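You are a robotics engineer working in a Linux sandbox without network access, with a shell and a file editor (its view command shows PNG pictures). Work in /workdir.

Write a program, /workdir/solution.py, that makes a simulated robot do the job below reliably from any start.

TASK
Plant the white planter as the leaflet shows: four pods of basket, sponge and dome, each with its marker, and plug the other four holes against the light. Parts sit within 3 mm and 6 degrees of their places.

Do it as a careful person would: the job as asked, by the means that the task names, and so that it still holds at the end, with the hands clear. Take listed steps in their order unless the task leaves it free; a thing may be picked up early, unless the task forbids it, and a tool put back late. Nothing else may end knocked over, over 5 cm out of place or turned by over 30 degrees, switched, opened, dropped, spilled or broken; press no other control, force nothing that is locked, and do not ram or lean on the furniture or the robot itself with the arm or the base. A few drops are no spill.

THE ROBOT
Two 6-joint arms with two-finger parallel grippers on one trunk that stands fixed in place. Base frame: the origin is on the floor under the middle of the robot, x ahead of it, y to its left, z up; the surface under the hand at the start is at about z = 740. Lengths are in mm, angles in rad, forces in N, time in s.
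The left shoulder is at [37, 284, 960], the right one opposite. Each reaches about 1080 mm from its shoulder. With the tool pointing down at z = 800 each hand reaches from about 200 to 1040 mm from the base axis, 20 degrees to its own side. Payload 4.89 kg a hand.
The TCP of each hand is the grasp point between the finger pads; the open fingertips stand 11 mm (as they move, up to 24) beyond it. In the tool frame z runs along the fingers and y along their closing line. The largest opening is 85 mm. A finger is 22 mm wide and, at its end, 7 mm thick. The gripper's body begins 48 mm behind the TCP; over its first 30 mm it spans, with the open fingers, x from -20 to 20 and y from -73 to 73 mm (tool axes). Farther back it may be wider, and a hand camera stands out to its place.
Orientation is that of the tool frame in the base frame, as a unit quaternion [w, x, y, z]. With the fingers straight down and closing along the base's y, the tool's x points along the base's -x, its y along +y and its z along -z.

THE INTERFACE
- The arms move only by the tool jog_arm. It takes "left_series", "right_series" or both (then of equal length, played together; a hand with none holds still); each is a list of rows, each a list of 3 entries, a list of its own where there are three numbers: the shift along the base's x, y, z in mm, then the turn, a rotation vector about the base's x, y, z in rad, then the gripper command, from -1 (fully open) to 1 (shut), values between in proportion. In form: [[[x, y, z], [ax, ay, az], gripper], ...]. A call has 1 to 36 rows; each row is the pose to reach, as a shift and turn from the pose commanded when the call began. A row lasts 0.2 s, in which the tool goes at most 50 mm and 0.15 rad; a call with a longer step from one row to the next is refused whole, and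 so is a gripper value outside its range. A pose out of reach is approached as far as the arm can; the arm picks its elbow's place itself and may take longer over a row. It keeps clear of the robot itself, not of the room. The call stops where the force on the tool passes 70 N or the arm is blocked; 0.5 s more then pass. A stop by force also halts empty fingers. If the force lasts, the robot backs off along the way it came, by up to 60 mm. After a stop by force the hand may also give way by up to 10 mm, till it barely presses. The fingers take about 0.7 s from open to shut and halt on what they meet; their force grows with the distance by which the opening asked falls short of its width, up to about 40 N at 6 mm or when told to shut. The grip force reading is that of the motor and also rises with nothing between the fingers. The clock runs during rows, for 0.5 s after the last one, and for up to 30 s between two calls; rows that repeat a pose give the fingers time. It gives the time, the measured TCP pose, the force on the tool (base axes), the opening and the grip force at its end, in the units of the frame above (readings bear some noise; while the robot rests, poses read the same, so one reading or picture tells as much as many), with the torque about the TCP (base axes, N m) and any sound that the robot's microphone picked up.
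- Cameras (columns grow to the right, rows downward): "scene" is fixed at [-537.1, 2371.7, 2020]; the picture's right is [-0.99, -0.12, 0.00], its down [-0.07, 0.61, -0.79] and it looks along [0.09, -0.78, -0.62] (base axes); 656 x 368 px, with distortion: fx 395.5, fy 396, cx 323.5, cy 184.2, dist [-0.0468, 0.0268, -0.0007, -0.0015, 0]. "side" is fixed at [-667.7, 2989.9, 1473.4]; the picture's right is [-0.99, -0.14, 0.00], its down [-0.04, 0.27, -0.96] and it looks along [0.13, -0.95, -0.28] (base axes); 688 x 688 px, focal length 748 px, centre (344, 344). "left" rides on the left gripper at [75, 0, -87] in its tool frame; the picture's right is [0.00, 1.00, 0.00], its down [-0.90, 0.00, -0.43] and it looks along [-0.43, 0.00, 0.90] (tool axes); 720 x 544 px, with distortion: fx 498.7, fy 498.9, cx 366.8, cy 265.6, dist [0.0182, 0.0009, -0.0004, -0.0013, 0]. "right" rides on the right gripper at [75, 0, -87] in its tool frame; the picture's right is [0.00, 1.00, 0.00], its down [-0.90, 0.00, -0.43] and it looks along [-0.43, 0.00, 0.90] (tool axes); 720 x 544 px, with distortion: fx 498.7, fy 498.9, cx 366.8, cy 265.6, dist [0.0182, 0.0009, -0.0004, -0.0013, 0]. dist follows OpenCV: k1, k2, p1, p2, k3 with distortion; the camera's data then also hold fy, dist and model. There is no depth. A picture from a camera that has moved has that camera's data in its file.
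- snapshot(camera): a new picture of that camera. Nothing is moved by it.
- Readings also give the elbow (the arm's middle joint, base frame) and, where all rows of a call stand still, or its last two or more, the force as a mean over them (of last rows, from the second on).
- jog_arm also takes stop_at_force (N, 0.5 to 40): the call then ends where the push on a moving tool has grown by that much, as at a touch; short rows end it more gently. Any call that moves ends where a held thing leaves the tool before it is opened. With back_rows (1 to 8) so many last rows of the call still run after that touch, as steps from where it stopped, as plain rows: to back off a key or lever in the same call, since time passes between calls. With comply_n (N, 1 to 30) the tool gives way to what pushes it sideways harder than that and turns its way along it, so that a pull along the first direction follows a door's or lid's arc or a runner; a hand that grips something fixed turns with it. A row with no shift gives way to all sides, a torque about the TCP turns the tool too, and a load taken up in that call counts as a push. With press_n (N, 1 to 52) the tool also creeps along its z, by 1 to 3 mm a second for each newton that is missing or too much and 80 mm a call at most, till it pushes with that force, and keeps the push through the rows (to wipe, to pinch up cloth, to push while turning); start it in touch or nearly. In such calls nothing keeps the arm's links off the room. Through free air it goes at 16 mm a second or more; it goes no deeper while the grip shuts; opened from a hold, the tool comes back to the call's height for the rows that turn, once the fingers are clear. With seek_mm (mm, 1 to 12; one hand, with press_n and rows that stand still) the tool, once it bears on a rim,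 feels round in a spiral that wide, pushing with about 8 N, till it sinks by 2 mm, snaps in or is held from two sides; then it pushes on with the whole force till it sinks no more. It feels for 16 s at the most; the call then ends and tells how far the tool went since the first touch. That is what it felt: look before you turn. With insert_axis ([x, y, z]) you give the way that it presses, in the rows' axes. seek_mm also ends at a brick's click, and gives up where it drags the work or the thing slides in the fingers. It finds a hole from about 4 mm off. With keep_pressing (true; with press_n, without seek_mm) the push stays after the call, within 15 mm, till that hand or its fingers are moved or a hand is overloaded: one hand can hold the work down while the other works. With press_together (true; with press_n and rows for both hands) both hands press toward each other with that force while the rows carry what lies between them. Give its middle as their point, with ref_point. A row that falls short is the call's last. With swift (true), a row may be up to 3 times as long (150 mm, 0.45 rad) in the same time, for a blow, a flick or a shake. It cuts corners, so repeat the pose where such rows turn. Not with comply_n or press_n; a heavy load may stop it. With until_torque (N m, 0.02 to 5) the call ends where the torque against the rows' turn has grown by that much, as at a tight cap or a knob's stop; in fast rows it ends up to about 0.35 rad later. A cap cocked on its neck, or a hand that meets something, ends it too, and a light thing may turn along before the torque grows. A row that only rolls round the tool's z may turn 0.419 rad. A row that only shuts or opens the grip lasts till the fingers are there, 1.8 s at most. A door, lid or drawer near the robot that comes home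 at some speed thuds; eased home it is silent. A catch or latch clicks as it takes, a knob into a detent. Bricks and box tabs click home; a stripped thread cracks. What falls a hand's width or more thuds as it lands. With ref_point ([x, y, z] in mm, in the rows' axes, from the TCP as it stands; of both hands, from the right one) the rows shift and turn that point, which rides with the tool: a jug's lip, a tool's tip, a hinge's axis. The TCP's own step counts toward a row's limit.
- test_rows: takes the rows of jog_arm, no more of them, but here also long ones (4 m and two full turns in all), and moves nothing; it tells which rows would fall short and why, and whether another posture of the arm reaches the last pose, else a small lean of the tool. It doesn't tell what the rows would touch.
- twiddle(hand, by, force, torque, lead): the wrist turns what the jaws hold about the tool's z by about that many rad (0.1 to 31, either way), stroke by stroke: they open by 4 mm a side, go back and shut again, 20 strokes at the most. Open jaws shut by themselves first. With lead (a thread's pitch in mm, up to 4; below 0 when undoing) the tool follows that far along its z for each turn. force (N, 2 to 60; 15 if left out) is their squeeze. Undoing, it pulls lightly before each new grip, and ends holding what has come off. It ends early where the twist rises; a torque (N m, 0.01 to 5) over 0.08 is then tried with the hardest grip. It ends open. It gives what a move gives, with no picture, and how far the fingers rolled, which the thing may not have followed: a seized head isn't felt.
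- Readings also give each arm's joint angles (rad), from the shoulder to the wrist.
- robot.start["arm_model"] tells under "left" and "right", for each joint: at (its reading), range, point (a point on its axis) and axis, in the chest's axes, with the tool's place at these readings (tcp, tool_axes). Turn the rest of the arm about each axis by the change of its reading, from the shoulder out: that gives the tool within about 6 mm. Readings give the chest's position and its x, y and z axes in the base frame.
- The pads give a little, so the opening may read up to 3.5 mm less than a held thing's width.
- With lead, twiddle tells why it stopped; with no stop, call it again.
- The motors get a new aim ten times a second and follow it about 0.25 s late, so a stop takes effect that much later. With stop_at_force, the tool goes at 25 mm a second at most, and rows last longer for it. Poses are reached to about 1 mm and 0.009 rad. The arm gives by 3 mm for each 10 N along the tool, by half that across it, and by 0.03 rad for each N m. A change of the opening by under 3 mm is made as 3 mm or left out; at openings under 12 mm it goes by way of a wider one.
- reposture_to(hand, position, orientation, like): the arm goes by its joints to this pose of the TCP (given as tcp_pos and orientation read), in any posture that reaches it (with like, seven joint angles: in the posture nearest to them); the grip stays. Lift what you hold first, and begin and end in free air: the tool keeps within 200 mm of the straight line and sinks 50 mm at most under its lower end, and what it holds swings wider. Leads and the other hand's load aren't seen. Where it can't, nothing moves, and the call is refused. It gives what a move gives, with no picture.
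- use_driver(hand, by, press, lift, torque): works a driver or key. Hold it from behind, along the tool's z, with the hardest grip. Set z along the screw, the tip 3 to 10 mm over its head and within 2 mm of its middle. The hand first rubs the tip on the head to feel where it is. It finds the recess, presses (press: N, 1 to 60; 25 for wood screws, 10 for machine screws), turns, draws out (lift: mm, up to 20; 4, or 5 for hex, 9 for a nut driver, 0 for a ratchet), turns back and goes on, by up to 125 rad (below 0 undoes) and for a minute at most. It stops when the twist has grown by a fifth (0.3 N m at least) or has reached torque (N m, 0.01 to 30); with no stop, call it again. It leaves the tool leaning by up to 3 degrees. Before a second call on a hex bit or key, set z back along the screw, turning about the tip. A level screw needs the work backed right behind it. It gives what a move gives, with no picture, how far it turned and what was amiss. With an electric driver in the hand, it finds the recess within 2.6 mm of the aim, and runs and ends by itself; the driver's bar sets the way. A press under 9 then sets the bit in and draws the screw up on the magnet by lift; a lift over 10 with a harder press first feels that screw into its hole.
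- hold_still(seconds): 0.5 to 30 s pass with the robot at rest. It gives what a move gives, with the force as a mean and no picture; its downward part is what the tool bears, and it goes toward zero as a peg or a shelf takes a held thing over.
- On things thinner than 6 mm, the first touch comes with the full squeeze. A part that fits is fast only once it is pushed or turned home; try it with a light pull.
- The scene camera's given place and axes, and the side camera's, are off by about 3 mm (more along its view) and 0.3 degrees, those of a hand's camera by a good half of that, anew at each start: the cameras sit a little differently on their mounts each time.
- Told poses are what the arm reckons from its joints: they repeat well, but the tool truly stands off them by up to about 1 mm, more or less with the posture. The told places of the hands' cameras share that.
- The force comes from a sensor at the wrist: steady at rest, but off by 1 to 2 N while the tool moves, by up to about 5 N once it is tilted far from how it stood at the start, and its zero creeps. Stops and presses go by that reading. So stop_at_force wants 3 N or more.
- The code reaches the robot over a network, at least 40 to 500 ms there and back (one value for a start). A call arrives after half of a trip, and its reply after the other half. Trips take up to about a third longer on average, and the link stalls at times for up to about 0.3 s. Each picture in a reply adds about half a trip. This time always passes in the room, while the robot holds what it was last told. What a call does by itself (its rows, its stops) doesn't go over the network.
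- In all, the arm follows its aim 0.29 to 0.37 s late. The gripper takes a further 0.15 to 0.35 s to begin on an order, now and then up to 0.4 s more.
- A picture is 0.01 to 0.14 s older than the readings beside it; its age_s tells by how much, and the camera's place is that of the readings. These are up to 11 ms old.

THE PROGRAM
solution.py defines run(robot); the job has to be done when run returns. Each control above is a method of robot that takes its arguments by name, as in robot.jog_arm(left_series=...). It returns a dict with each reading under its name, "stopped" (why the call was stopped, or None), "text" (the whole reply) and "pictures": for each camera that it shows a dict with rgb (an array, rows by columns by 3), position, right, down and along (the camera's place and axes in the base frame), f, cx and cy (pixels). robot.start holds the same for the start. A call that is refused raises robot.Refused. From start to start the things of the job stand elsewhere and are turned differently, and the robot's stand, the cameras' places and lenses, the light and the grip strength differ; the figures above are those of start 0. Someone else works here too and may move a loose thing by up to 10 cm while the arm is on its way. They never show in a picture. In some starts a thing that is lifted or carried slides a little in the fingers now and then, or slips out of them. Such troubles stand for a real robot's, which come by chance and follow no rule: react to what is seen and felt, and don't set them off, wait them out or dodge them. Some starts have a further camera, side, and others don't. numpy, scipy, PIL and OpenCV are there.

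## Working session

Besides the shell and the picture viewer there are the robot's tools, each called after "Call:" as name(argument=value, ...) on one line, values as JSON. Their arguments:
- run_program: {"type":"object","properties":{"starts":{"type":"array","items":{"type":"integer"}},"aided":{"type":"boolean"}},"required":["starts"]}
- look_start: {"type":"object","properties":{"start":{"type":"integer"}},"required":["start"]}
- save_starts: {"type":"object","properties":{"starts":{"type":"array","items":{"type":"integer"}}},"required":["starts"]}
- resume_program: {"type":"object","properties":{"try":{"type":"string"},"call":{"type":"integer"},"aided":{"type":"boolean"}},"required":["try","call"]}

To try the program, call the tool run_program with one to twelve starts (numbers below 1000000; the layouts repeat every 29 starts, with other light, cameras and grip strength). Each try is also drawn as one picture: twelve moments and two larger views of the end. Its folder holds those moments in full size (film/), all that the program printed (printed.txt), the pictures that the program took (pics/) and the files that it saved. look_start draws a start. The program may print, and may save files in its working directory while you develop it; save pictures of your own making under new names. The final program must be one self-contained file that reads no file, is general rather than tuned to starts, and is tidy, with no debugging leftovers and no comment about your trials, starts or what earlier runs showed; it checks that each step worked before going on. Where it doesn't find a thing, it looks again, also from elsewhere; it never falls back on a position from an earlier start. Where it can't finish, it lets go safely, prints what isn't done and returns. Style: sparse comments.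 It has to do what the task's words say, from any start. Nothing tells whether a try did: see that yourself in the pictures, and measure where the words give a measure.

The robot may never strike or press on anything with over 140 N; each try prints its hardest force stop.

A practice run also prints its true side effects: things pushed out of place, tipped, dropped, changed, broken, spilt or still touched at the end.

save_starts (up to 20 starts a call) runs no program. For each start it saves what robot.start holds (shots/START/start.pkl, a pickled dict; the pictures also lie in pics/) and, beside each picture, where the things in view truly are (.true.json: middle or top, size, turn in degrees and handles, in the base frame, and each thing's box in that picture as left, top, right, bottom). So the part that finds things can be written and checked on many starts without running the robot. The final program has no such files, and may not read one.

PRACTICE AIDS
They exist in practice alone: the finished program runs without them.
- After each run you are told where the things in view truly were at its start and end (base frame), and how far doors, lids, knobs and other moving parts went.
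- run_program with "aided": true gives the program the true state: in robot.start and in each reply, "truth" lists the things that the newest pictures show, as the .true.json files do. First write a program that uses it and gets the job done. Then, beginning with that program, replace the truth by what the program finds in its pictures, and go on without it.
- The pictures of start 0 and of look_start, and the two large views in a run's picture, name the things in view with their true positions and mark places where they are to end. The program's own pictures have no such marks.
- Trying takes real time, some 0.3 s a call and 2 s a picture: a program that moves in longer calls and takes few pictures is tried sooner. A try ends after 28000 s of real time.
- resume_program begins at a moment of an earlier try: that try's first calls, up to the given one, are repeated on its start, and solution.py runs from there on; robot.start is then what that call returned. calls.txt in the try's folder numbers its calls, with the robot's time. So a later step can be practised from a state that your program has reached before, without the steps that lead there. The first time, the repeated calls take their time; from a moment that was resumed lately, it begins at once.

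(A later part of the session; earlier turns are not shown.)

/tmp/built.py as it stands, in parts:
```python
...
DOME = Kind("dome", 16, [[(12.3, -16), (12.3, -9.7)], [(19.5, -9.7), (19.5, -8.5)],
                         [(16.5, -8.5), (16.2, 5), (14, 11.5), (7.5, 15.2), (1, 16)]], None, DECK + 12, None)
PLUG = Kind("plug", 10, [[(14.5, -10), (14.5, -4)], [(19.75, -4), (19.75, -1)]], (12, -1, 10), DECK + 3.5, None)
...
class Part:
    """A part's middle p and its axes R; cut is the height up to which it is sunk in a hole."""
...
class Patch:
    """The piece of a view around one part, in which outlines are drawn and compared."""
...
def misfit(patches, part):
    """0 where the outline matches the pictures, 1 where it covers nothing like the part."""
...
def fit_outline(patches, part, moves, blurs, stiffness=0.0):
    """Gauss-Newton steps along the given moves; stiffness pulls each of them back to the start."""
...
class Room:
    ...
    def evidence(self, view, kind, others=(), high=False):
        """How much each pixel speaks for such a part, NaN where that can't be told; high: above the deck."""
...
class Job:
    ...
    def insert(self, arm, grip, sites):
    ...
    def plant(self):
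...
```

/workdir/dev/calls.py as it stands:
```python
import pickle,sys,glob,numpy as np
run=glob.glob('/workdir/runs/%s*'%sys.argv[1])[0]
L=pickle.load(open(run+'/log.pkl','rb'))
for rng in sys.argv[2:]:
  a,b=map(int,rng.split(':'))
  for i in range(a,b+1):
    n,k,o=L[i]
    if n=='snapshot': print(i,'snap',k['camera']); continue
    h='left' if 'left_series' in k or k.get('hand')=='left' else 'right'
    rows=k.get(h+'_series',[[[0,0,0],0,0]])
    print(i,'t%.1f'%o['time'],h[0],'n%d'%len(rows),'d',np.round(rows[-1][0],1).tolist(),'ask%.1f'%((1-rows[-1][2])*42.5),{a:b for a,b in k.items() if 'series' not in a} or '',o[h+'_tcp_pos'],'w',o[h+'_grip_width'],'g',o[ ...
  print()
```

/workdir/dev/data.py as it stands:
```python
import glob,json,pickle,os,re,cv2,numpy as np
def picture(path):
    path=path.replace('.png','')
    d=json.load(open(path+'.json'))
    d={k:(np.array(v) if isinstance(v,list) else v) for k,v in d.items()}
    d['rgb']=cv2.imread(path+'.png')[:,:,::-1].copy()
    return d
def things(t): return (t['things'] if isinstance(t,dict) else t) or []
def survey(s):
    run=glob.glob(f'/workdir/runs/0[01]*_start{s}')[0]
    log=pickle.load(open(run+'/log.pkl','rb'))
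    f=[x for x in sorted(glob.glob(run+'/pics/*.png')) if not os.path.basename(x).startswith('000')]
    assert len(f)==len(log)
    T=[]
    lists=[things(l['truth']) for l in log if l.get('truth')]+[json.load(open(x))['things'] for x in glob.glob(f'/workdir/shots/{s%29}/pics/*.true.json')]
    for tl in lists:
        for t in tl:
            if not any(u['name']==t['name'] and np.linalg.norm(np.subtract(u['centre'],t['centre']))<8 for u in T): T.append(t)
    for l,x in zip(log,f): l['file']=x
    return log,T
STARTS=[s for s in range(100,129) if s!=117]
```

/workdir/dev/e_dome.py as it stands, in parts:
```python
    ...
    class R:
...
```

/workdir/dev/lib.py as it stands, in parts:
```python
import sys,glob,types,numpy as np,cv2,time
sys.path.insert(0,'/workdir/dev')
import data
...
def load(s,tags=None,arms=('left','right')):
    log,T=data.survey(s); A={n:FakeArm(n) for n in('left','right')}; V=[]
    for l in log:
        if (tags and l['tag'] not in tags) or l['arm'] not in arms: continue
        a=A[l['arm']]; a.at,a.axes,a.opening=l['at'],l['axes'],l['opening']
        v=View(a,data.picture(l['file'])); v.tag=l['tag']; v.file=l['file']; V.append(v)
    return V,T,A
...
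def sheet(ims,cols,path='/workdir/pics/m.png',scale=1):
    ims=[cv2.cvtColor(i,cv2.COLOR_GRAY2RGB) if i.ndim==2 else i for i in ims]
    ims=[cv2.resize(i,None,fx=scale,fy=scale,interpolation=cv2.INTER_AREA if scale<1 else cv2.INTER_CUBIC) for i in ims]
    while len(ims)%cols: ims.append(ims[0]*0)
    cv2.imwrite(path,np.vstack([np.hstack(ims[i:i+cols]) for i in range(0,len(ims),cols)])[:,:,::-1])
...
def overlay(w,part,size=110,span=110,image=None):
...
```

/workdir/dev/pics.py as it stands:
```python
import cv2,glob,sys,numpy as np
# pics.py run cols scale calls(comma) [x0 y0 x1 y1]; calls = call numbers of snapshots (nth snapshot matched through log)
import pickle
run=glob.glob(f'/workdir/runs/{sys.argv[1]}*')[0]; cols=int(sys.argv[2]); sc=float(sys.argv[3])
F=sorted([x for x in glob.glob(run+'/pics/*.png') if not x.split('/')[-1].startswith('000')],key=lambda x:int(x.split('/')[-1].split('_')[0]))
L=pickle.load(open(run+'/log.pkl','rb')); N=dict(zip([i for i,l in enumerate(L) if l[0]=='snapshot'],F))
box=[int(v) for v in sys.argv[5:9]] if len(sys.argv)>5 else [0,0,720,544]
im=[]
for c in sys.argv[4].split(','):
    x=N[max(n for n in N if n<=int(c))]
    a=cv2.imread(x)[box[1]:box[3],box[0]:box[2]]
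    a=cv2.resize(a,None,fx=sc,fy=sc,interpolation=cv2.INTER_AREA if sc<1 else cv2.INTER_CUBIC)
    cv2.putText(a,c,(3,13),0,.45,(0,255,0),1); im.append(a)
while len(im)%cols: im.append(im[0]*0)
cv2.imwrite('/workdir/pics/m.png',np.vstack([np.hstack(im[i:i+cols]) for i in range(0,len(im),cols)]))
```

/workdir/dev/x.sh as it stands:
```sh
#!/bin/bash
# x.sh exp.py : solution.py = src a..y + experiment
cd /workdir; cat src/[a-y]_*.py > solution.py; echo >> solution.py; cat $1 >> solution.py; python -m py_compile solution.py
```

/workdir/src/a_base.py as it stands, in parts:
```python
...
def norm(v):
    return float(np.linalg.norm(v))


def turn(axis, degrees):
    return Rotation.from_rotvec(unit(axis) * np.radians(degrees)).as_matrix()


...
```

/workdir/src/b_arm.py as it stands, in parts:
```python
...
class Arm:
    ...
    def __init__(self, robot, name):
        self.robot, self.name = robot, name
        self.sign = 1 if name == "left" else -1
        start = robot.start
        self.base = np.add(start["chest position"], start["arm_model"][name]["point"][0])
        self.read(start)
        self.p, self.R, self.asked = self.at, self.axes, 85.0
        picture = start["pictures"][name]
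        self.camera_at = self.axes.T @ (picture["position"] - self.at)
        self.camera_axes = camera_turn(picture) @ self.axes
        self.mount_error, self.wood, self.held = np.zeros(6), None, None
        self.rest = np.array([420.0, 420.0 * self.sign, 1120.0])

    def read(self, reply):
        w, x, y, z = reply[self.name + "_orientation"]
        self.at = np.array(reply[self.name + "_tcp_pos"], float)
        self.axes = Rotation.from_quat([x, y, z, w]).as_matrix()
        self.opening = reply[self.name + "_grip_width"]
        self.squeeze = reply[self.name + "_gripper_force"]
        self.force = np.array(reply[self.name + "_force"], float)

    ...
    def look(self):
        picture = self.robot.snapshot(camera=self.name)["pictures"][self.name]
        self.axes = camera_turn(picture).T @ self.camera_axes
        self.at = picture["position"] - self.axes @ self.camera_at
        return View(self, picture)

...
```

Call:
run_program(starts=[1,6], aided=true)

```text
start 1: the program ran to its end; ended at 267 s after 128 calls; force stops 0; side effects: pl dome broken; picture: runs/021_start1/film.png
truly, at the start (base frame, mm): white planter middle [546.0, 10.0, 787.0], turned -81.0 degrees; pod basket middle [359.0, 188.0, 755.0], turned -42.0 degrees; sown peat sponge middle [449.0, 360.0, 768.0], turned -55.0 degrees; pod basket middle [473.0, 251.0, 773.0], turned -90.0 degrees; sown peat sponge middle [488.0, 382.0, 750.0], turned -157.0 degrees; pod dome middle [479.0, -260.0, 765.0], turned -91.0 degrees; pod basket middle [545.0, 251.0, 773.0], turned -90.0 degrees; sown peat sponge middle [545.0, 326.0, 768.0], turned -90.0 degrees; pod dome middle [551.0, -233.0, 765.0], turned -69.0 degrees; hole plug middle [549.0, -334.0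, 759.0], turned -41.0 degrees; thyme marker middle [547.0, -401.0, 794.0], turned -91.0 degrees; pod basket middle [617.0, 251.0, 773.0], turned -90.0 degrees; sown peat sponge middle [617.0, 326.0, 768.0], turned -90.0 degrees; pod dome middle [623.0, -263.0, 765.0], turned -91.0 degrees; hole plug middle [621.0, -336.0, 759.0], turned -16.0 degrees; mint marker middle [619.0, -403.0, 794.0], turned -91.0 degrees
truly, at the end (base frame, mm): white planter middle [546.0, 10.0, 787.0], turned -81.0 degrees; pod basket middle [359.0, 188.0, 755.0], turned -42.0 degrees; sown peat sponge middle [449.0, 360.0, 768.0], turned -55.0 degrees; pod basket middle [473.0, 251.0, 773.0], turned -90.0 degrees; sown peat sponge middle [488.0, 382.0, 750.0], turned -157.0 degrees; pod dome middle [479.0, -260.0, 765.0], turned -64.0 degrees; pod basket middle [545.0, 251.0, 773.0], turned -90.0 degrees; sown peat sponge middle [545.0, 326.0, 768.0], turned -90.0 degrees; pod dome middle [557.0, -194.0, 755.0], turned 3.0 degrees; hole plug middle [549.0, -334.0, 759.0], turned -41.0 degrees; thyme marker middle [548.0, -401.0, 794.0], turned -91.0 degrees; pod basket middle [617.0, 251.0, 773.0], turned -90.0 degrees; sown peat sponge middle [617.0, 326.0, 768.0], turned -90.0 degrees; pod dome middle [625.0, -263.0, 765.0], turned -57.0 degrees; hole plug middle [621.0, -336.0, 759.0], turned -16.0 degrees; dome board middle [513.0, -326.0, 759.0], turned -91.0 degrees
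[479.0, -260.0, 765.0] 32.5>z-5.0 32.8/1.7 F3.3 up32.8/1.8 | 31.6>z-4.3 32.5/2.6 F4.2 up32.5/2.3 | 32.5>z-5.2 32.8/1.7 F2.1 up32.8/1.5 | 32.8>z-5.0 32.8/1.4 F1.7 up33.3/1.1 | 31.9>z-5.2 31.1/9.0 F2.1 up31.1/9.5 | 32.8>z-5.2 33.3/1.2 F1.6 up33.3/1.5 | 32.8>z-5.5 33.3/1.4 F1.4 up33.3/0.8 | 31.1>z1.9 31.9/3.1 F0.3s up31.9/2.9 | 31.9>z-4.3 32.8/3.5 F4.0 up32.8/2.8
[551.0, -233.0, 765.0] 32.5>z-5.3 32.8/1.3 F1.7 up32.8/1.1 | 31.9>z0.9 32.5/2.1 F-0.2s up31.6/0.2!
[623.0, -263.0, 765.0] 32.5>z-5.4 32.8/1.3 F2.7 up32.8/1.2 | 31.9>z-4.6 32.5/2.4 F3.4 up32.5/2.2 | 32.5>z-5.3 32.8/1.4 F1.8 up32.8/1.4 | 32.8>z-5.3 33.3/0.9 F0.8 up33.3/0.8 | 31.9>z-5.6 32.5/2.1 F0.6 up32.5/3.1 | 32.5>z-4.9 32.8/2.0 F2.5 up32.8/1.5 | 32.5>z-4.6 32.8/1.0 F1.4 up32.8/0.6 | 31.9>z-4.5 32.5/2.5 F3.3 up32.5/2.3 | 32.5>z-5.0 32.8/1.4 F1.8 up32.8/1.4

start 6: the program ran to its end; ended at 352 s after 170 calls; force stops 0; side effects: none; picture: runs/021_start6/film.png
truly, at the start (base frame, mm): white planter middle [525.0, 19.0, 787.0], turned -104.0 degrees; pod basket middle [451.0, 251.0, 773.0], turned -90.0 degrees; sown peat sponge middle [451.0, 326.0, 768.0], turned -90.0 degrees; pod dome middle [452.0, -230.0, 765.0], turned -95.0 degrees; hole plug middle [415.0, -293.0, 759.0], turned -28.0 degrees; basil marker middle [441.0, -370.0, 794.0], turned -95.0 degrees; pod basket middle [523.0, 251.0, 773.0], turned -90.0 degrees; sown peat sponge middle [490.0, 390.0, 750.0], turned -173.0 degrees; pod dome middle [524.0, -236.0, 765.0], turned -95.0 degrees; hole plug middle [518.0, -309.0, 759.0], turned -70.0 degrees; dill marker middle [512.0, -376.0, 794.0], turned -95.0 degrees; pod basket middle [595.0, 251.0, 773.0], turned -90.0 degrees; sown peat sponge middle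 [589.0, 382.0, 750.0], turned 1.0 degrees; pod dome middle [618.0, -184.0, 756.0], turned 95.0 degrees; hole plug middle [590.0, -315.0, 759.0], turned -45.0 degrees; thyme marker middle [584.0, -382.0, 794.0], turned -95.0 degrees
truly, at the end (base frame, mm): white planter middle [525.0, 19.0, 787.0], turned -104.0 degrees; pod basket middle [451.0, 251.0, 773.0], turned -90.0 degrees; sown peat sponge middle [451.0, 326.0, 768.0], turned -90.0 degrees; pod dome middle [453.0, -230.0, 765.0], turned -83.0 degrees; hole plug middle [415.0, -293.0, 759.0], turned -28.0 degrees; pod basket middle [523.0, 251.0, 773.0], turned -90.0 degrees; sown peat sponge middle [490.0, 390.0, 750.0], turned -173.0 degrees; pod dome middle [590.0, -256.0, 765.0], turned -95.0 degrees; hole plug middle [518.0, -309.0, 759.0], turned -70.0 degrees; pod basket middle [595.0, 251.0, 773.0], turned -90.0 degrees; sown peat sponge middle [589.0, 382.0, 750.0], turned 1.0 degrees; pod dome middle [617.0, -185.0, 757.0], turned 123.0 degrees; hole plug middle [590.0, -315.0, 759.0], turned -45.0 degrees; pod basket middle [667.0, 251.0, 773.0], turned -90.0 degrees; sown peat sponge middle [667.0, 326.0, 768.0], turned -90.0 degrees; pod dome middle [671.0, -210.0, 765.0], turned 174.0 degrees
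[452.0, -230.0, 765.0] 32.9>z-4.7 33.1/1.1 F1.2 up33.1/1.3 | 31.2>z0.9 32.4/2.7 F-0.5s up32.4/2.5 | 31.9>z-4.6 32.9/2.6 F3.7 up32.9/2.4 | 32.9>z-4.6 33.1/1.5 F2.4 up33.1/2.2 | 31.9>z-3.8 33.1/3.5 F4.7 up33.1/3.2 | 32.9>z-5.0 33.1/2.7 F1.5 up33.1/1.3 | 32.9>z-6.1 33.1/0.6 F1.1 up33.1/1.0 | 31.2>z-4.5 32.4/3.1 F3.7 up32.4/2.3 | 31.9>z-5.6 32.9/2.5 F1.9 up32.4/2.5
[524.0, -236.0, 765.0] 32.4>z-5.4 32.4/0.0 F-0.1 up32.4/0.0 | 31.6>z-5.8 31.6/0.1 F0.7 up31.6/0.1 | 32.4>z-5.3 32.4/0.1 F0.4 up32.4/0.1 | 32.4>z-4.9 32.4/0.1 F0.6 up32.4/0.0 | 31.6>z-5.0 31.6/0.1 F0.4 up31.6/0.1 | 32.4>z-5.6 32.4/0.0 F0.9 up32.4/0.1 | 32.4>z-6.0 32.4/0.0 F0.5 up32.4/0.1 | 31.6>z-5.1 31.6/0.1 F0.1 up31.2/0.1 | 32.4>z-4.5 32.4/0.2 F-0.2 up32.4/0.0
[618.0, -184.0, 756.0] 32.4>z-4.9 33.1/2.2 F3.4 up33.1/2.3 | 31.9>z-4.0 32.9/3.5 F3.3 up32.9/3.4 | 32.4>z-5.5 32.9/1.0 F1.5 up32.9/1.0 | 32.9>z-4.7 33.1/1.0 F1.1 up33.1/1.1 | 31.9>z-4.7 32.4/2.9 F0.5 up32.4/2.3 | 32.4>z-4.8 32.9/1.5 F1.5 up32.9/1.6 | 32.9>z-4.8 33.1/0.7 F0.8 up33.1/1.0 | 31.9>z-4.8 32.4/2.7 F1.9 up32.4/2.8 | 32.4>z-5.1 32.9/1.2 F3.0 up32.9/2.0
```

```bash
cd /workdir
python dev/calls.py 014 527:528 534:535 577:578 584:586 975:976 982:983 1078:1079 1085:1086 1092:1093 | grep -v '^$' | cut -c1-150
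cat > dev/replay.py <<'E'
import sys,glob,pickle,json,numpy as np,cv2
sys.path.insert(0,'/workdir/dev')
import lib
from lib import *
class Run:
    def __init__(s,name):
        s.dir=glob.glob('/workdir/runs/%s*'%name)[0]; s.L=pickle.load(open(s.dir+'/log.pkl','rb'))
        F=sorted([x for x in glob.glob(s.dir+'/pics/*.png') if not x.split('/')[-1].startswith('000')],key=lambda x:int(x.split('/')[-1].split('_')[0]))
        s.N=dict(zip([i for i,l in enumerate(s.L) if l[0]=='snapshot'],F))
    def reply(s,i):
        o=dict(s.L[i][2])
        if i in s.N:
            cam=s.L[i][1]['camera']; o['pictures']={cam:dict(o['pictures'][cam],rgb=cv2.imread(s.N[i])[:,:,::-1].copy())}
        return o
    def truth(s,i):
        while not s.L[i][2].get('truth'): i-=1
        return s.L[i][2]['truth']
    def state(s,i):
        "job state saved by the dev hooks at or before call i"
        S=pickle.load(open(s.dir+'/states.pkl','rb')); return S[max(k for k in S if k<=i)]
class Done(BaseException): pass
class Replay:
    Refused=RuntimeError
    def __init__(s,run,until=10**9): s.run=run; s.start=run.L[0][2]; s.i=0; s.until=until
    def next(s,n,k):
        s.i+=1
        if s.i>s.until or s.i>=len(s.run.L) or s.run.L[s.i][0]!=n: raise Done
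        return s.run.reply(s.i)
    def jog_arm(s,**k): return s.next('jog_arm',k)
    def snapshot(s,**k): return s.next('snapshot',k)
def job_at(run,until):
    r=Replay(run,until); j=Job(r)
    try: j.plant()
    except Done: pass
    return j,r.i
def view_at(run,j,i):
    k=i
    cam=run.L[i][1]['camera']; arm=getattr(j,cam)
    while run.L[k][0]=='snapshot': k-=1
    arm.read(run.L[k][2]); r=Replay(run); r.i=i-1; arm.robot=r
    return arm.look()
E
cat > dev/t12.py <<'E'
from replay import *
run=Run('014'); j,n=job_at(run,37); print(n)
pickle.dump((j.room.__dict__|{'loose':[]},[(a.mount_error,a.wood) for a in(j.left,j.right)]),open('/tmp/r14.pkl','wb')) if 0 else 0
ims=[]
for calls,c,yaw in(((512,514),(529,-290,759),65),((544,546),(623,-317,759),-65),((589,591),(767,-317,759),-15)):
    V=[view_at(run,j,i) for i in calls]; I=[j.room.evidence(v,PLUG) for v in V]
    p=Part(PLUG,np.add(c,[1,-1,0]),turn(Z,yaw))
    pa=[Patch(v,i,p,128) for v,i in zip(V,I)]
    p=fit_outline(pa,p,np.eye(6)[:3],(1,.8,.8,.6)); print(p.p-c,misfit(pa,p))
    for v,i in zip(V,I):
        v.rgb=255*(v.rgb/255)**.5
        ims+=[overlay(v,p,300,60),overlay(v,p,300,60,i)]
sheet(ims,4)
E
cd dev; python t12.py
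```

```text
527 t1160.7 r n6 d [-0.5, 1.1, -18.1] ask0.0  [660.3, 88.8, 871.7] w 2.4 g 33.8 F [0.1, -0.1, -0.8]  
528 t1162.5 r n9 d [-0.5, -1.7, -10.6] ask0.0 {'stop_at_force': 4} [659.8, 88.0, 868.5] w 2.4 g 34.0 F [-0.2, 0.0, -0.2] stopped in row 6 (right hand)
534 t1170.4 r n6 d [0.2, 1.0, -18.3] ask0.0  [660.5, 87.8, 870.2] w 2.4 g 34.3 F [-0.1, 0.1, -0.8]  
535 t1172.1 r n8 d [-0.4, -1.5, -9.0] ask0.0 {'stop_at_force': 4} [660.5, 87.6, 868.6] w 2.4 g 34.2 F [-0.3, 0.3, 0.4] stopped in row 5 (right hand): 
577 t1267.6 r n5 d [0.2, 1.1, -17.5] ask0.0  [660.3, 86.6, 872.7] w 2.4 g 34.3 F [0.2, -0.3, -0.4]  
578 t1269.2 r n9 d [-0.4, -1.4, -10.5] ask0.0 {'stop_at_force': 4} [660.2, 86.3, 870.1] w 2.4 g 34.2 F [-0.5, 0.9, -1.2] stopped in row 5 (right hand)
584 t1277.1 r n6 d [-0.1, 1.7, -18.4] ask0.0  [660.1, 87.2, 873.9] w 2.4 g 34.4 F [-0.3, -0.3, -0.4]  
585 t1279.4 r n9 d [-0.4, -1.0, -11.1] ask0.0 {'stop_at_force': 4} [660.0, 87.6, 865.8] w 2.4 g 34.1 F [0.0, -0.2, 0.8] stopped in row 8 (right hand):
586 t1281.0 r n2 d [0.0, 0.0, 0.0] ask16.0  [660.0, 87.6, 865.8] w 15.9 g 0.0 F [0.3, 0.1, 0.2]  
975 t2217.8 r n5 d [0.1, 0.8, -18.0] ask0.0  [654.9, -11.8, 932.1] w 2.7 g 34.2 F [-0.3, 0.8, -1.6]  
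976 t2219.8 r n12 d [-0.6, -1.6, -32.7] ask0.0 {'stop_at_force': 4} [655.0, -11.8, 919.6] w 2.7 g 35.1 F [0.1, 2.8, -2.0] stopped in row 7 (right hand
982 t2230.8 r n6 d [0.9, 1.0, -18.3] ask0.0  [654.4, -12.2, 933.8] w 2.7 g 34.2 F [0.3, 0.8, -1.1]  
983 t2232.5 r n12 d [-0.5, -1.8, -32.8] ask0.0 {'stop_at_force': 4} [654.3, -13.5, 924.8] w 2.7 g 34.9 F [0.4, 0.3, -0.2] stopped in row 5 (right hand
1078 t2468.8 r n5 d [1.1, 1.4, -17.7] ask0.0  [588.9, -79.4, 930.6] w 2.7 g 34.7 F [-0.4, 1.4, -1.6]  
1079 t2470.4 r n13 d [-0.3, -1.4, -33.3] ask0.0 {'stop_at_force': 4} [588.3, -79.0, 923.5] w 2.7 g 34.0 F [-0.2, 2.0, -1.5] stopped in row 5 (right ha
1085 t2483.0 r n6 d [0.4, 0.7, -18.0] ask0.0  [588.3, -79.5, 930.4] w 2.7 g 34.8 F [-0.3, 1.0, -1.4]  
1086 t2485.1 r n13 d [0.1, -0.8, -33.3] ask0.0 {'stop_at_force': 4} [588.4, -77.8, 916.5] w 2.7 g 35.0 F [-0.5, 3.9, -2.4] stopped in row 7 (right han
1092 t2497.5 r n6 d [0.9, 1.1, -18.3] ask0.0  [588.3, -78.2, 930.3] w 2.7 g 34.5 F [-0.5, 1.2, -1.3]  
1093 t2500.0 r n12 d [-0.2, -1.7, -32.9] ask0.0 {'stop_at_force': 4} [588.7, -77.8, 910.7] w 2.7 g 35.1 F [0.5, 3.4, -3.3] stopped in row 9 (right han
38
[ 1.16616067 -1.12006357  0.84003667] 0.10094829253992361
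[ 1.17364176 -1.29852164  0.79985343] 0.17642933485243056
[ 1.49859476 -1.10267747  0.91673456] 0.13257397757919123
```

View /workdir/pics/m.png

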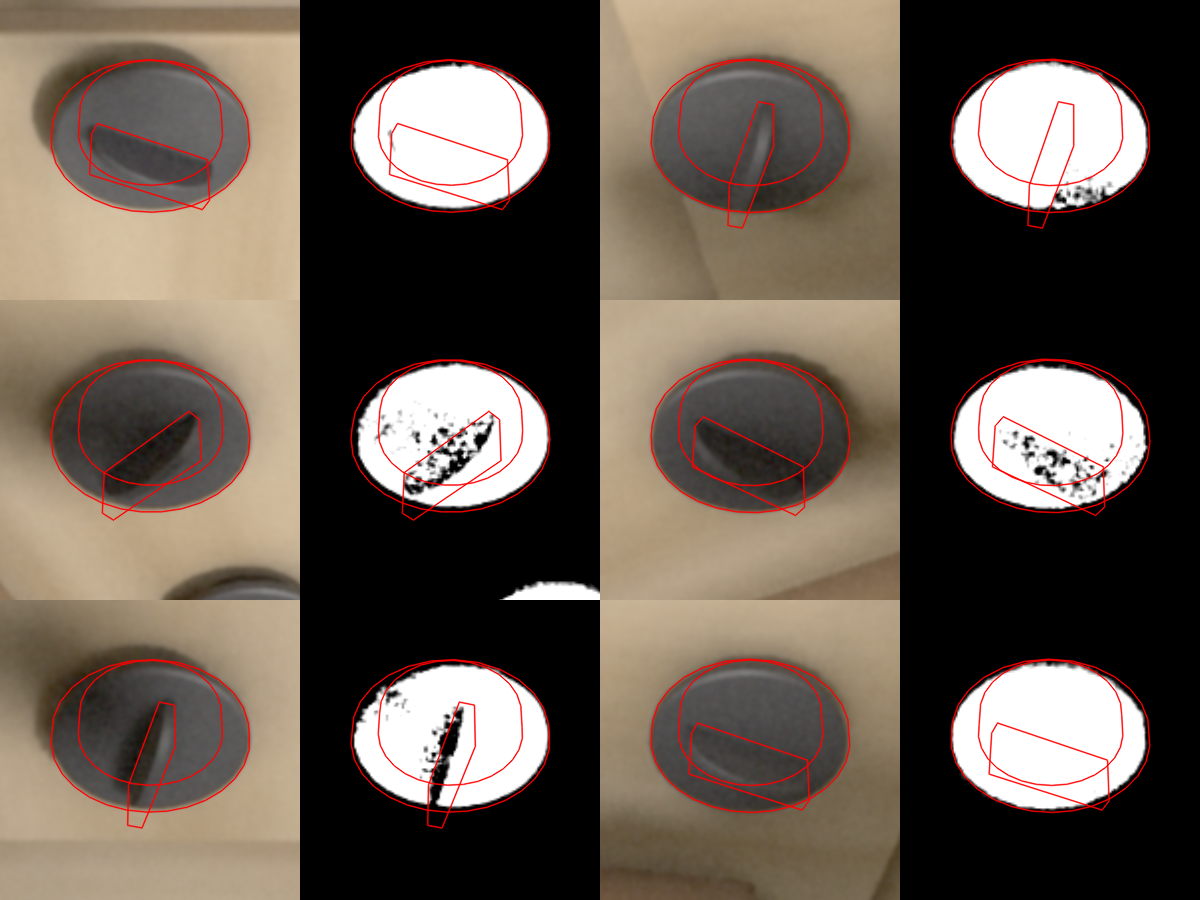

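```bash
cd /workdir/dev && python - <<'E'
from replay import *
run=Run('014')
for a,b in((522,528),(574,578),(970,976),(1073,1079),(214,219),(66,72)):
    prev=None
    for i in range(a,b+1):
        n,k,o=run.L[i]
        if n=='snapshot':
            cam=k['camera']; print('   snap',np.round(o['pictures'][cam]['position'],1)); continue
        h='left' if 'left_series' in k else 'right'; r=k[h+'_series']
        p=np.array(o[h+'_tcp_pos']); q=o[h+'_orientation']; R=Rotation.from_quat(q[1:]+q[:1])
        if prev is not None:
            print(i,'cmd',np.round(r[-1][0],1),'extra',np.round(p-prev[0]-r[-1][0],1),'rot cmd %.1f extra'%np.degrees(norm(r[-1][1])),np.degrees((R*prev[1].inv()*Rotation.from_rotvec(r[-1][1]).inv()).as_rotvec()).round(2),'tilt',np.degrees(R.as_matrix()[:2,2]).round(2),o[h+'_joint angles'],'S' if o['stopped'] else '')
        prev=p,R
    print()
E
```

```text
523 cmd [ 0.   0.  30.6] extra [-0.2  0.5  0.1] rot cmd 23.4 extra [-0.13 -0.02 -0.37] tilt [-0.33 -0.16] [-0.012, 0.19, 0.0, 2.115, 2.3, 1.573, -1.539] 
   snap [ 529.6 -368.3  960.2]
525 cmd [128.4 380.3  18.3] extra [ 0.6 -0.1  0.2] rot cmd 1.1 extra [-0.01  0.07  0.43] tilt [-0.43 -1.21] [0.534, 0.806, 0.0, 1.077, 1.866, 1.585, -1.0] 
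   snap [659.5  13.4 980. ]
527 cmd [ -0.5   1.1 -18.1] extra [ 0.1 -0.  -0.5] rot cmd 0.2 extra [ 0.06 -0.25  0.01] tilt [-0.02 -1.13] [0.538, 0.82, 0.0, 1.103, 1.911, 1.588, -0.998] 
528 cmd [ -0.5  -1.7 -10.6] extra [-0.   0.9  7.4] rot cmd 0.4 extra [ 0.08 -0.42 -0.27] tilt [ 0.06 -1.06] [0.536, 0.82, 0.0, 1.112, 1.923, 1.588, -0.991] S

   snap [ 771.5 -287.8  947.1]
   snap [657.8  -2.9 966.1]
577 cmd [  0.2   1.1 -17.5] extra [ 0.  -0.1 -0.2] rot cmd 0.2 extra [-0.17 -0.17 -0.15] tilt [0.34 8.4 ] [0.489, 0.763, 0.0, 1.236, 2.072, 1.443, -1.031] 
578 cmd [ -0.4  -1.4 -10.5] extra [0.3 1.1 7.9] rot cmd 0.3 extra [-0.04  0.02 -0.28] tilt [0.19 8.56] [0.489, 0.764, 0.0, 1.239, 2.077, 1.442, -1.033] S

971 cmd [ 0.  80.  -3.9] extra [-0.4  0.4 -0.5] rot cmd 0.3 extra [ 0.15  0.19 -0.17] tilt [0.17 0.48] [-0.038, 0.33, 0.0, 1.857, 2.19, 1.562, -1.566] 
   snap [ 620.4 -382.6  981.6]
973 cmd [ 30.9 293.2  55.8] extra [ 0.4 -0.2  0.1] rot cmd 2.8 extra [-0.25 -0.04  0.1 ] tilt [ 0.19 -2.51] [0.428, 0.599, 0.0, 1.276, 1.859, 1.611, -1.103] 
   snap [ 652.1  -84.7 1041.7]
975 cmd [  0.1   0.8 -18. ] extra [ 0.1 -0.  -0.1] rot cmd 0.2 extra [-0.14  0.1   0.03] tilt [ 0.19 -2.51] [0.428, 0.614, 0.0, 1.299, 1.899, 1.611, -1.103] 
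976 cmd [ -0.6  -1.6 -32.7] extra [ 0.7  1.6 20.2] rot cmd 0.2 extra [0.56 0.1  0.1 ] tilt [ 0.13 -1.79] [0.424, 0.623, 0.0, 1.321, 1.932, 1.6, -1.107] S

1074 cmd [ 80.  160.   55.6] extra [ 0.3 -0.1  0.4] rot cmd 0.4 extra [ 0.01 -0.02  0.51] tilt [-0.24 -0.08] [0.084, 0.637, 0.0, 1.203, 1.834, 1.571, -1.44] 
   snap [ 773.3 -301.  1043.1]
1076 cmd [-187.9  145.2   -6.5] extra [ 0.  -0.4 -0.7] rot cmd 4.1 extra [ 0.54  0.17 -0.51] tilt [-0.67 -3.63] [0.379, 0.401, 0.0, 1.587, 1.953, 1.627, -1.134] 
   snap [ 585.4 -150.6 1040.8]
1078 cmd [  1.1   1.4 -17.7] extra [ 0.1 -0.4  0.5] rot cmd 0.6 extra [-0.11 -0.29  0.25] tilt [-0.1  -4.21] [0.384, 0.421, 0.0, 1.607, 1.998, 1.637, -1.136] 
1079 cmd [ -0.3  -1.4 -33.3] extra [-0.3  1.8 26.2] rot cmd 0.4 extra [ 0.21 -0.27  0.23] tilt [-0.18 -3.96] [0.384, 0.426, 0.0, 1.618, 2.016, 1.634, -1.138] S

215 cmd [-40.  -80.   34.2] extra [0.2 0.4 0.5] rot cmd 42.4 extra [ 0.13 -0.3  -0.01] tilt [-0.08 -0.14] [0.084, 0.077, 0.0, 2.281, 2.356, 1.573, -0.4] 
   snap [ 390.6 -289.   952.4]
217 cmd [133.9 204.   24.8] extra [ 0.   0.2 -0.4] rot cmd 1.7 extra [-0.32  0.03  0.  ] tilt [-1.59 -1.22] [0.405, 0.501, 0.0, 1.602, 2.068, 1.58, -0.077] 
   snap [526.5 -82.7 979.1]
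219 cmd [  1.5  -0.6 -17.7] extra [-0.3 -0.3 -0.2] rot cmd 0.2 extra [-0.19 -0.03 -0.03] tilt [-1.59 -1.22] [0.403, 0.524, 0.0, 1.618, 2.108, 1.58, -0.079] 

67 cmd [ 0.  0. 55.] extra [-0.2 -0.7 -0.4] rot cmd 0.0 extra [0. 0. 0.] tilt [0.23 0.11] [0.119, 0.44, 0.0, 1.787, 2.231, 1.573, 0.119] 
68 cmd [-40.    0.   17.2] extra [-0.1  0.2  0.8] rot cmd 32.6 extra [-0.12  0.21 -0.  ] tilt [ 0.08 -0.14] [0.126, 0.339, 0.0, 1.883, 2.224, 1.569, -0.443] 
   snap [529.1 258.  969.5]
70 cmd [  -4.  -266.7   35.1] extra [ 0.2 -0.2 -0.5] rot cmd 0.8 extra [-0.11 -0.01  0.  ] tilt [ 0.78 -0.59] [0.536, 0.576, 0.0, 1.414, 2.009, 1.569, -0.033] 
   snap [ 524.    -8.  1002.8]
72 cmd [  0.2   0.2 -17.8] extra [-0.2 -0.1  0.1] rot cmd 0.2 extra [-0.2   0.08  0.04] tilt [ 0.78 -0.59] [0.536, 0.595, 0.0, 1.433, 2.046, 1.569, -0.033] 
```

```bash
cd /workdir; ls; wc -l src/*; cat build.sh; cat src/a_base.py src/b_arm.py
```

```text
__pycache__
build.sh
dev
pics
runs
shots
solution.py
src
start0
tab.py
   62 src/a_base.py
  147 src/b_arm.py
  125 src/c_view.py
  184 src/d_fixtures.py
  236 src/e_parts.py
  177 src/f_room.py
  232 src/g_plan.py
  265 src/h_job.py
   54 src/z_dev.py
 1482 total
#!/bin/bash
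# build.sh [final]
cd /workdir
python - "$1" <<'PY'
import glob,sys
fs=sorted(glob.glob('src/[a-y]_*.py'))+([] if sys.argv[1]=='final' else ['src/z_dev.py'])
open('solution.py','w').write('\n\n\n'.join(open(f).read().strip('\n') for f in fs)+'\n')
PY
python -m py_compile solution.py && wc -l solution.py
"""Plants the white planter as its leaflet shows: baskets, sponges, domes, plugs, markers."""
import copy
import functools
import itertools
from collections import namedtuple

import cv2
import numpy as np
from scipy import ndimage
from scipy.spatial.transform import Rotation

X, Y, Z = np.eye(3)
TABLE = 740.0


def unit(v):
    v = np.asarray(v, float)
    return v / np.maximum(np.linalg.norm(v, axis=-1, keepdims=True), 1e-9)


def norm(v):
    return float(np.linalg.norm(v))


def turn(axis, degrees):
    return Rotation.from_rotvec(unit(axis) * np.radians(degrees)).as_matrix()


def heading(degrees):
    return np.array([np.cos(np.radians(degrees)), np.sin(np.radians(degrees)), 0.0])


def leaning(azimuth, tilt):
    """The direction that leans by tilt from straight up, toward azimuth."""
    return heading(azimuth) * np.sin(np.radians(tilt)) + Z * np.cos(np.radians(tilt))


def angle(a, b):
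    return float(np.degrees(np.arccos(np.clip(unit(a) @ unit(b), -1, 1))))


def across(axis):
    """Two unit vectors square to axis and to each other."""
    u = unit(np.cross(Y if abs(axis[1]) < 0.9 else X, axis))
    return u, np.cross(axis, u)


def tool_axes(z, y):
    z = unit(z)
    y = unit(y - z * (y @ z))
    return np.column_stack([np.cross(y, z), y, z])


def upright_tool(yaw=0.0):
    return tool_axes(-Z, heading(yaw + 90))


def circle(n):
    t = np.arange(n) * 2 * np.pi / n
    return np.column_stack([np.cos(t), np.sin(t), np.zeros(n)])


# ---------------------------------------------------------------- arms

Posture = namedtuple("Posture", "reach twist side joints")


def finger_reach(opening):
    """How far the fingertips stand beyond the TCP."""
    return float(np.sqrt(57.15 ** 2 - (opening / 2 - 4.9) ** 2) - 32.3)


def camera_turn(picture):
    return Rotation.from_matrix([picture[k] for k in ("right", "down", "along")]).as_matrix()


class Setback(Exception):
    """A step did not work out and has to be tried afresh."""


class Arm:
    UPPER, FORE, OFFSET, WRIST, HAND = 425.0, 392.0, 134.0, 100.0, 242.0
    MAX_TWIST = 165.0

    def __init__(self, robot, name):
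        self.robot, self.name = robot, name
        self.sign = 1 if name == "left" else -1
        start = robot.start
        self.base = np.add(start["chest position"], start["arm_model"][name]["point"][0])
        self.read(start)
        self.p, self.R, self.asked = self.at, self.axes, 85.0
        picture = start["pictures"][name]
        self.camera_at = self.axes.T @ (picture["position"] - self.at)
        self.camera_axes = camera_turn(picture) @ self.axes
        self.mount_error, self.wood, self.held = np.zeros(6), None, None
        self.rest = np.array([420.0, 420.0 * self.sign, 1120.0])

    def read(self, reply):
        w, x, y, z = reply[self.name + "_orientation"]
        self.at = np.array(reply[self.name + "_tcp_pos"], float)
        self.axes = Rotation.from_quat([x, y, z, w]).as_matrix()
        self.opening = reply[self.name + "_grip_width"]
        self.squeeze = reply[self.name + "_gripper_force"]
        self.force = np.array(reply[self.name + "_force"], float)

    def wrist_axes(self, p, z):
        wrist = p - self.HAND * z
        d = wrist - self.base
        swing = np.arcsin(np.clip(self.sign * self.OFFSET / np.hypot(d[0], d[1]), -1, 1))
        side = heading(np.degrees(np.arctan2(d[1], d[0]) + swing) + 90)
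        return wrist, side, unit(np.cross(z, side))

    def posture(self, p, R):
        """Where the links lie with the tool at this pose, elbow up."""
        z = R[:, 2]
        wrist, side, bend = self.wrist_axes(p, z)
        twist = np.degrees(np.arctan2(R[:, 0] @ np.cross(z, bend), -R[:, 0] @ bend))
        knuckle = wrist - self.WRIST * bend
        span = knuckle + self.sign * self.OFFSET * side - self.base
        reach = norm(span)
        along = min((self.UPPER ** 2 - self.FORE ** 2 + reach ** 2) / (2 * reach), self.UPPER)
        rise = np.sqrt(self.UPPER ** 2 - along ** 2)
        elbow = self.base + span / reach * along + np.cross(span / reach, side) * rise
        end = self.base + span
        return Posture(reach, twist, side, np.array([wrist, knuckle, end, (end + elbow) / 2, elbow]))

    def reaches(self, p, R):
        posture = self.posture(p, R)
        return (240 < posture.reach < 795 and abs(posture.twist) < self.MAX_TWIST
                and abs(posture.side @ R[:, 2]) < 0.94)

    def way(self, p0, R0, p1, R1, step=45.0):
        """Poses along a straight line, the wrist turning the way that its joints allow."""
        twist0, twist1 = self.posture(p0, R0).twist, self.posture(p1, R1).twist
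        sweep = angle(R0[:, 2], R1[:, 2])
        same = norm(R1 - R0) < 0.05
        n = int(max(norm(p1 - p0) / step, 0 if same else (abs(twist1 - twist0) + sweep) / 7.5)) + 1
        while True:
            poses = []
            for t in np.arange(1, n + 1) / n:
                p = p0 + t * (p1 - p0)
                z = unit((1 - t) * R0[:, 2] + t * R1[:, 2])
                bend = turn(-z, twist0 + t * (twist1 - twist0)) @ self.wrist_axes(p, z)[2]
                poses.append((p, R1 if same else tool_axes(z, np.cross(bend, z))))
            turns = np.array([R0] + [R for _, R in poses])
            if np.linalg.norm(np.diff(turns, axis=0), axis=(1, 2)).max() < 0.135 * np.sqrt(2):
                return poses
            n += max(1, n // 5)

    def play(self, poses, settle=1, **options):
        """Runs through these poses; gives the reason if the robot stopped before their end."""
        poses = list(poses) + [poses[-1]] * settle
        grip = float(np.clip(1 - self.asked / 42.5, -1, 1))
        while poses:
            rows = []
            for p, R in poses[:36]:
                rotation = Rotation.from_matrix(R @ self.R.T).as_rotvec()
                if norm(rotation) > 2.0:
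                    break
                rows.append([(p - self.p).tolist(), rotation.tolist(), grip])
            reply = self.robot.jog_arm(**{self.name + "_series": rows}, **options)
            self.read(reply)
            self.p, self.R = poses[len(rows) - 1]
            poses = poses[len(rows):]
            off = norm(self.at - self.p) > 6 or norm(self.axes - self.R) > 0.06
            if reply["stopped"] or (off and not poses):
                self.p, self.R = self.at, self.axes
                return reply["stopped"] or "fell short"
        self.p = (self.p + self.at) / 2
        self.R = Rotation.from_matrix(np.array([self.R, self.axes])).mean().as_matrix()
        return None

    def slide(self, shift, step, **options):
        """A straight move without turning."""
        n = int(norm(shift) / step) + 1
        return self.play([(self.p + shift * t / n, self.R) for t in range(1, n + 1)], **options)

    def home_in(self, p, R, step, **options):
        """A short straight move to this pose, reckoned from where the tool truly is."""
        shift, rotation = p - self.at, Rotation.from_matrix(R @ self.axes.T).as_rotvec()
        n = int(max(norm(shift) / step, norm(rotation) / 0.07)) + 1
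        return self.play([(self.p + shift * t, Rotation.from_rotvec(rotation * t).as_matrix() @ self.R)
                          for t in np.arange(1, n + 1) / n], **options)

    def set_opening(self, opening):
        if opening != self.asked:
            self.asked = opening
            self.play([(self.p, self.R)])

    def look(self):
        picture = self.robot.snapshot(camera=self.name)["pictures"][self.name]
        self.axes = camera_turn(picture).T @ self.camera_axes
        self.at = picture["position"] - self.axes @ self.camera_at
        return View(self, picture)

    def carried(self, p, R):
        """The held part with the tool at this pose."""
        return self.held.moved(p + R @ self.held.p, R @ self.held.R)

    def viewpoint(self, target, toward_camera, distance, yaw=0.0, above=0.0):
        """The tool pose that has the target so many degrees above the picture's middle."""
        sight = -unit(toward_camera)
        right = unit(heading(yaw + 90) - sight * (sight @ heading(yaw + 90)))
        along = turn(right, -above) @ sight
        R = np.column_stack([right, np.cross(along, right), along]) @ self.camera_axes
        R = tool_axes(R[:, 2], R[:, 1])
        return target - sight * distance - R @ self.camera_at, R
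```

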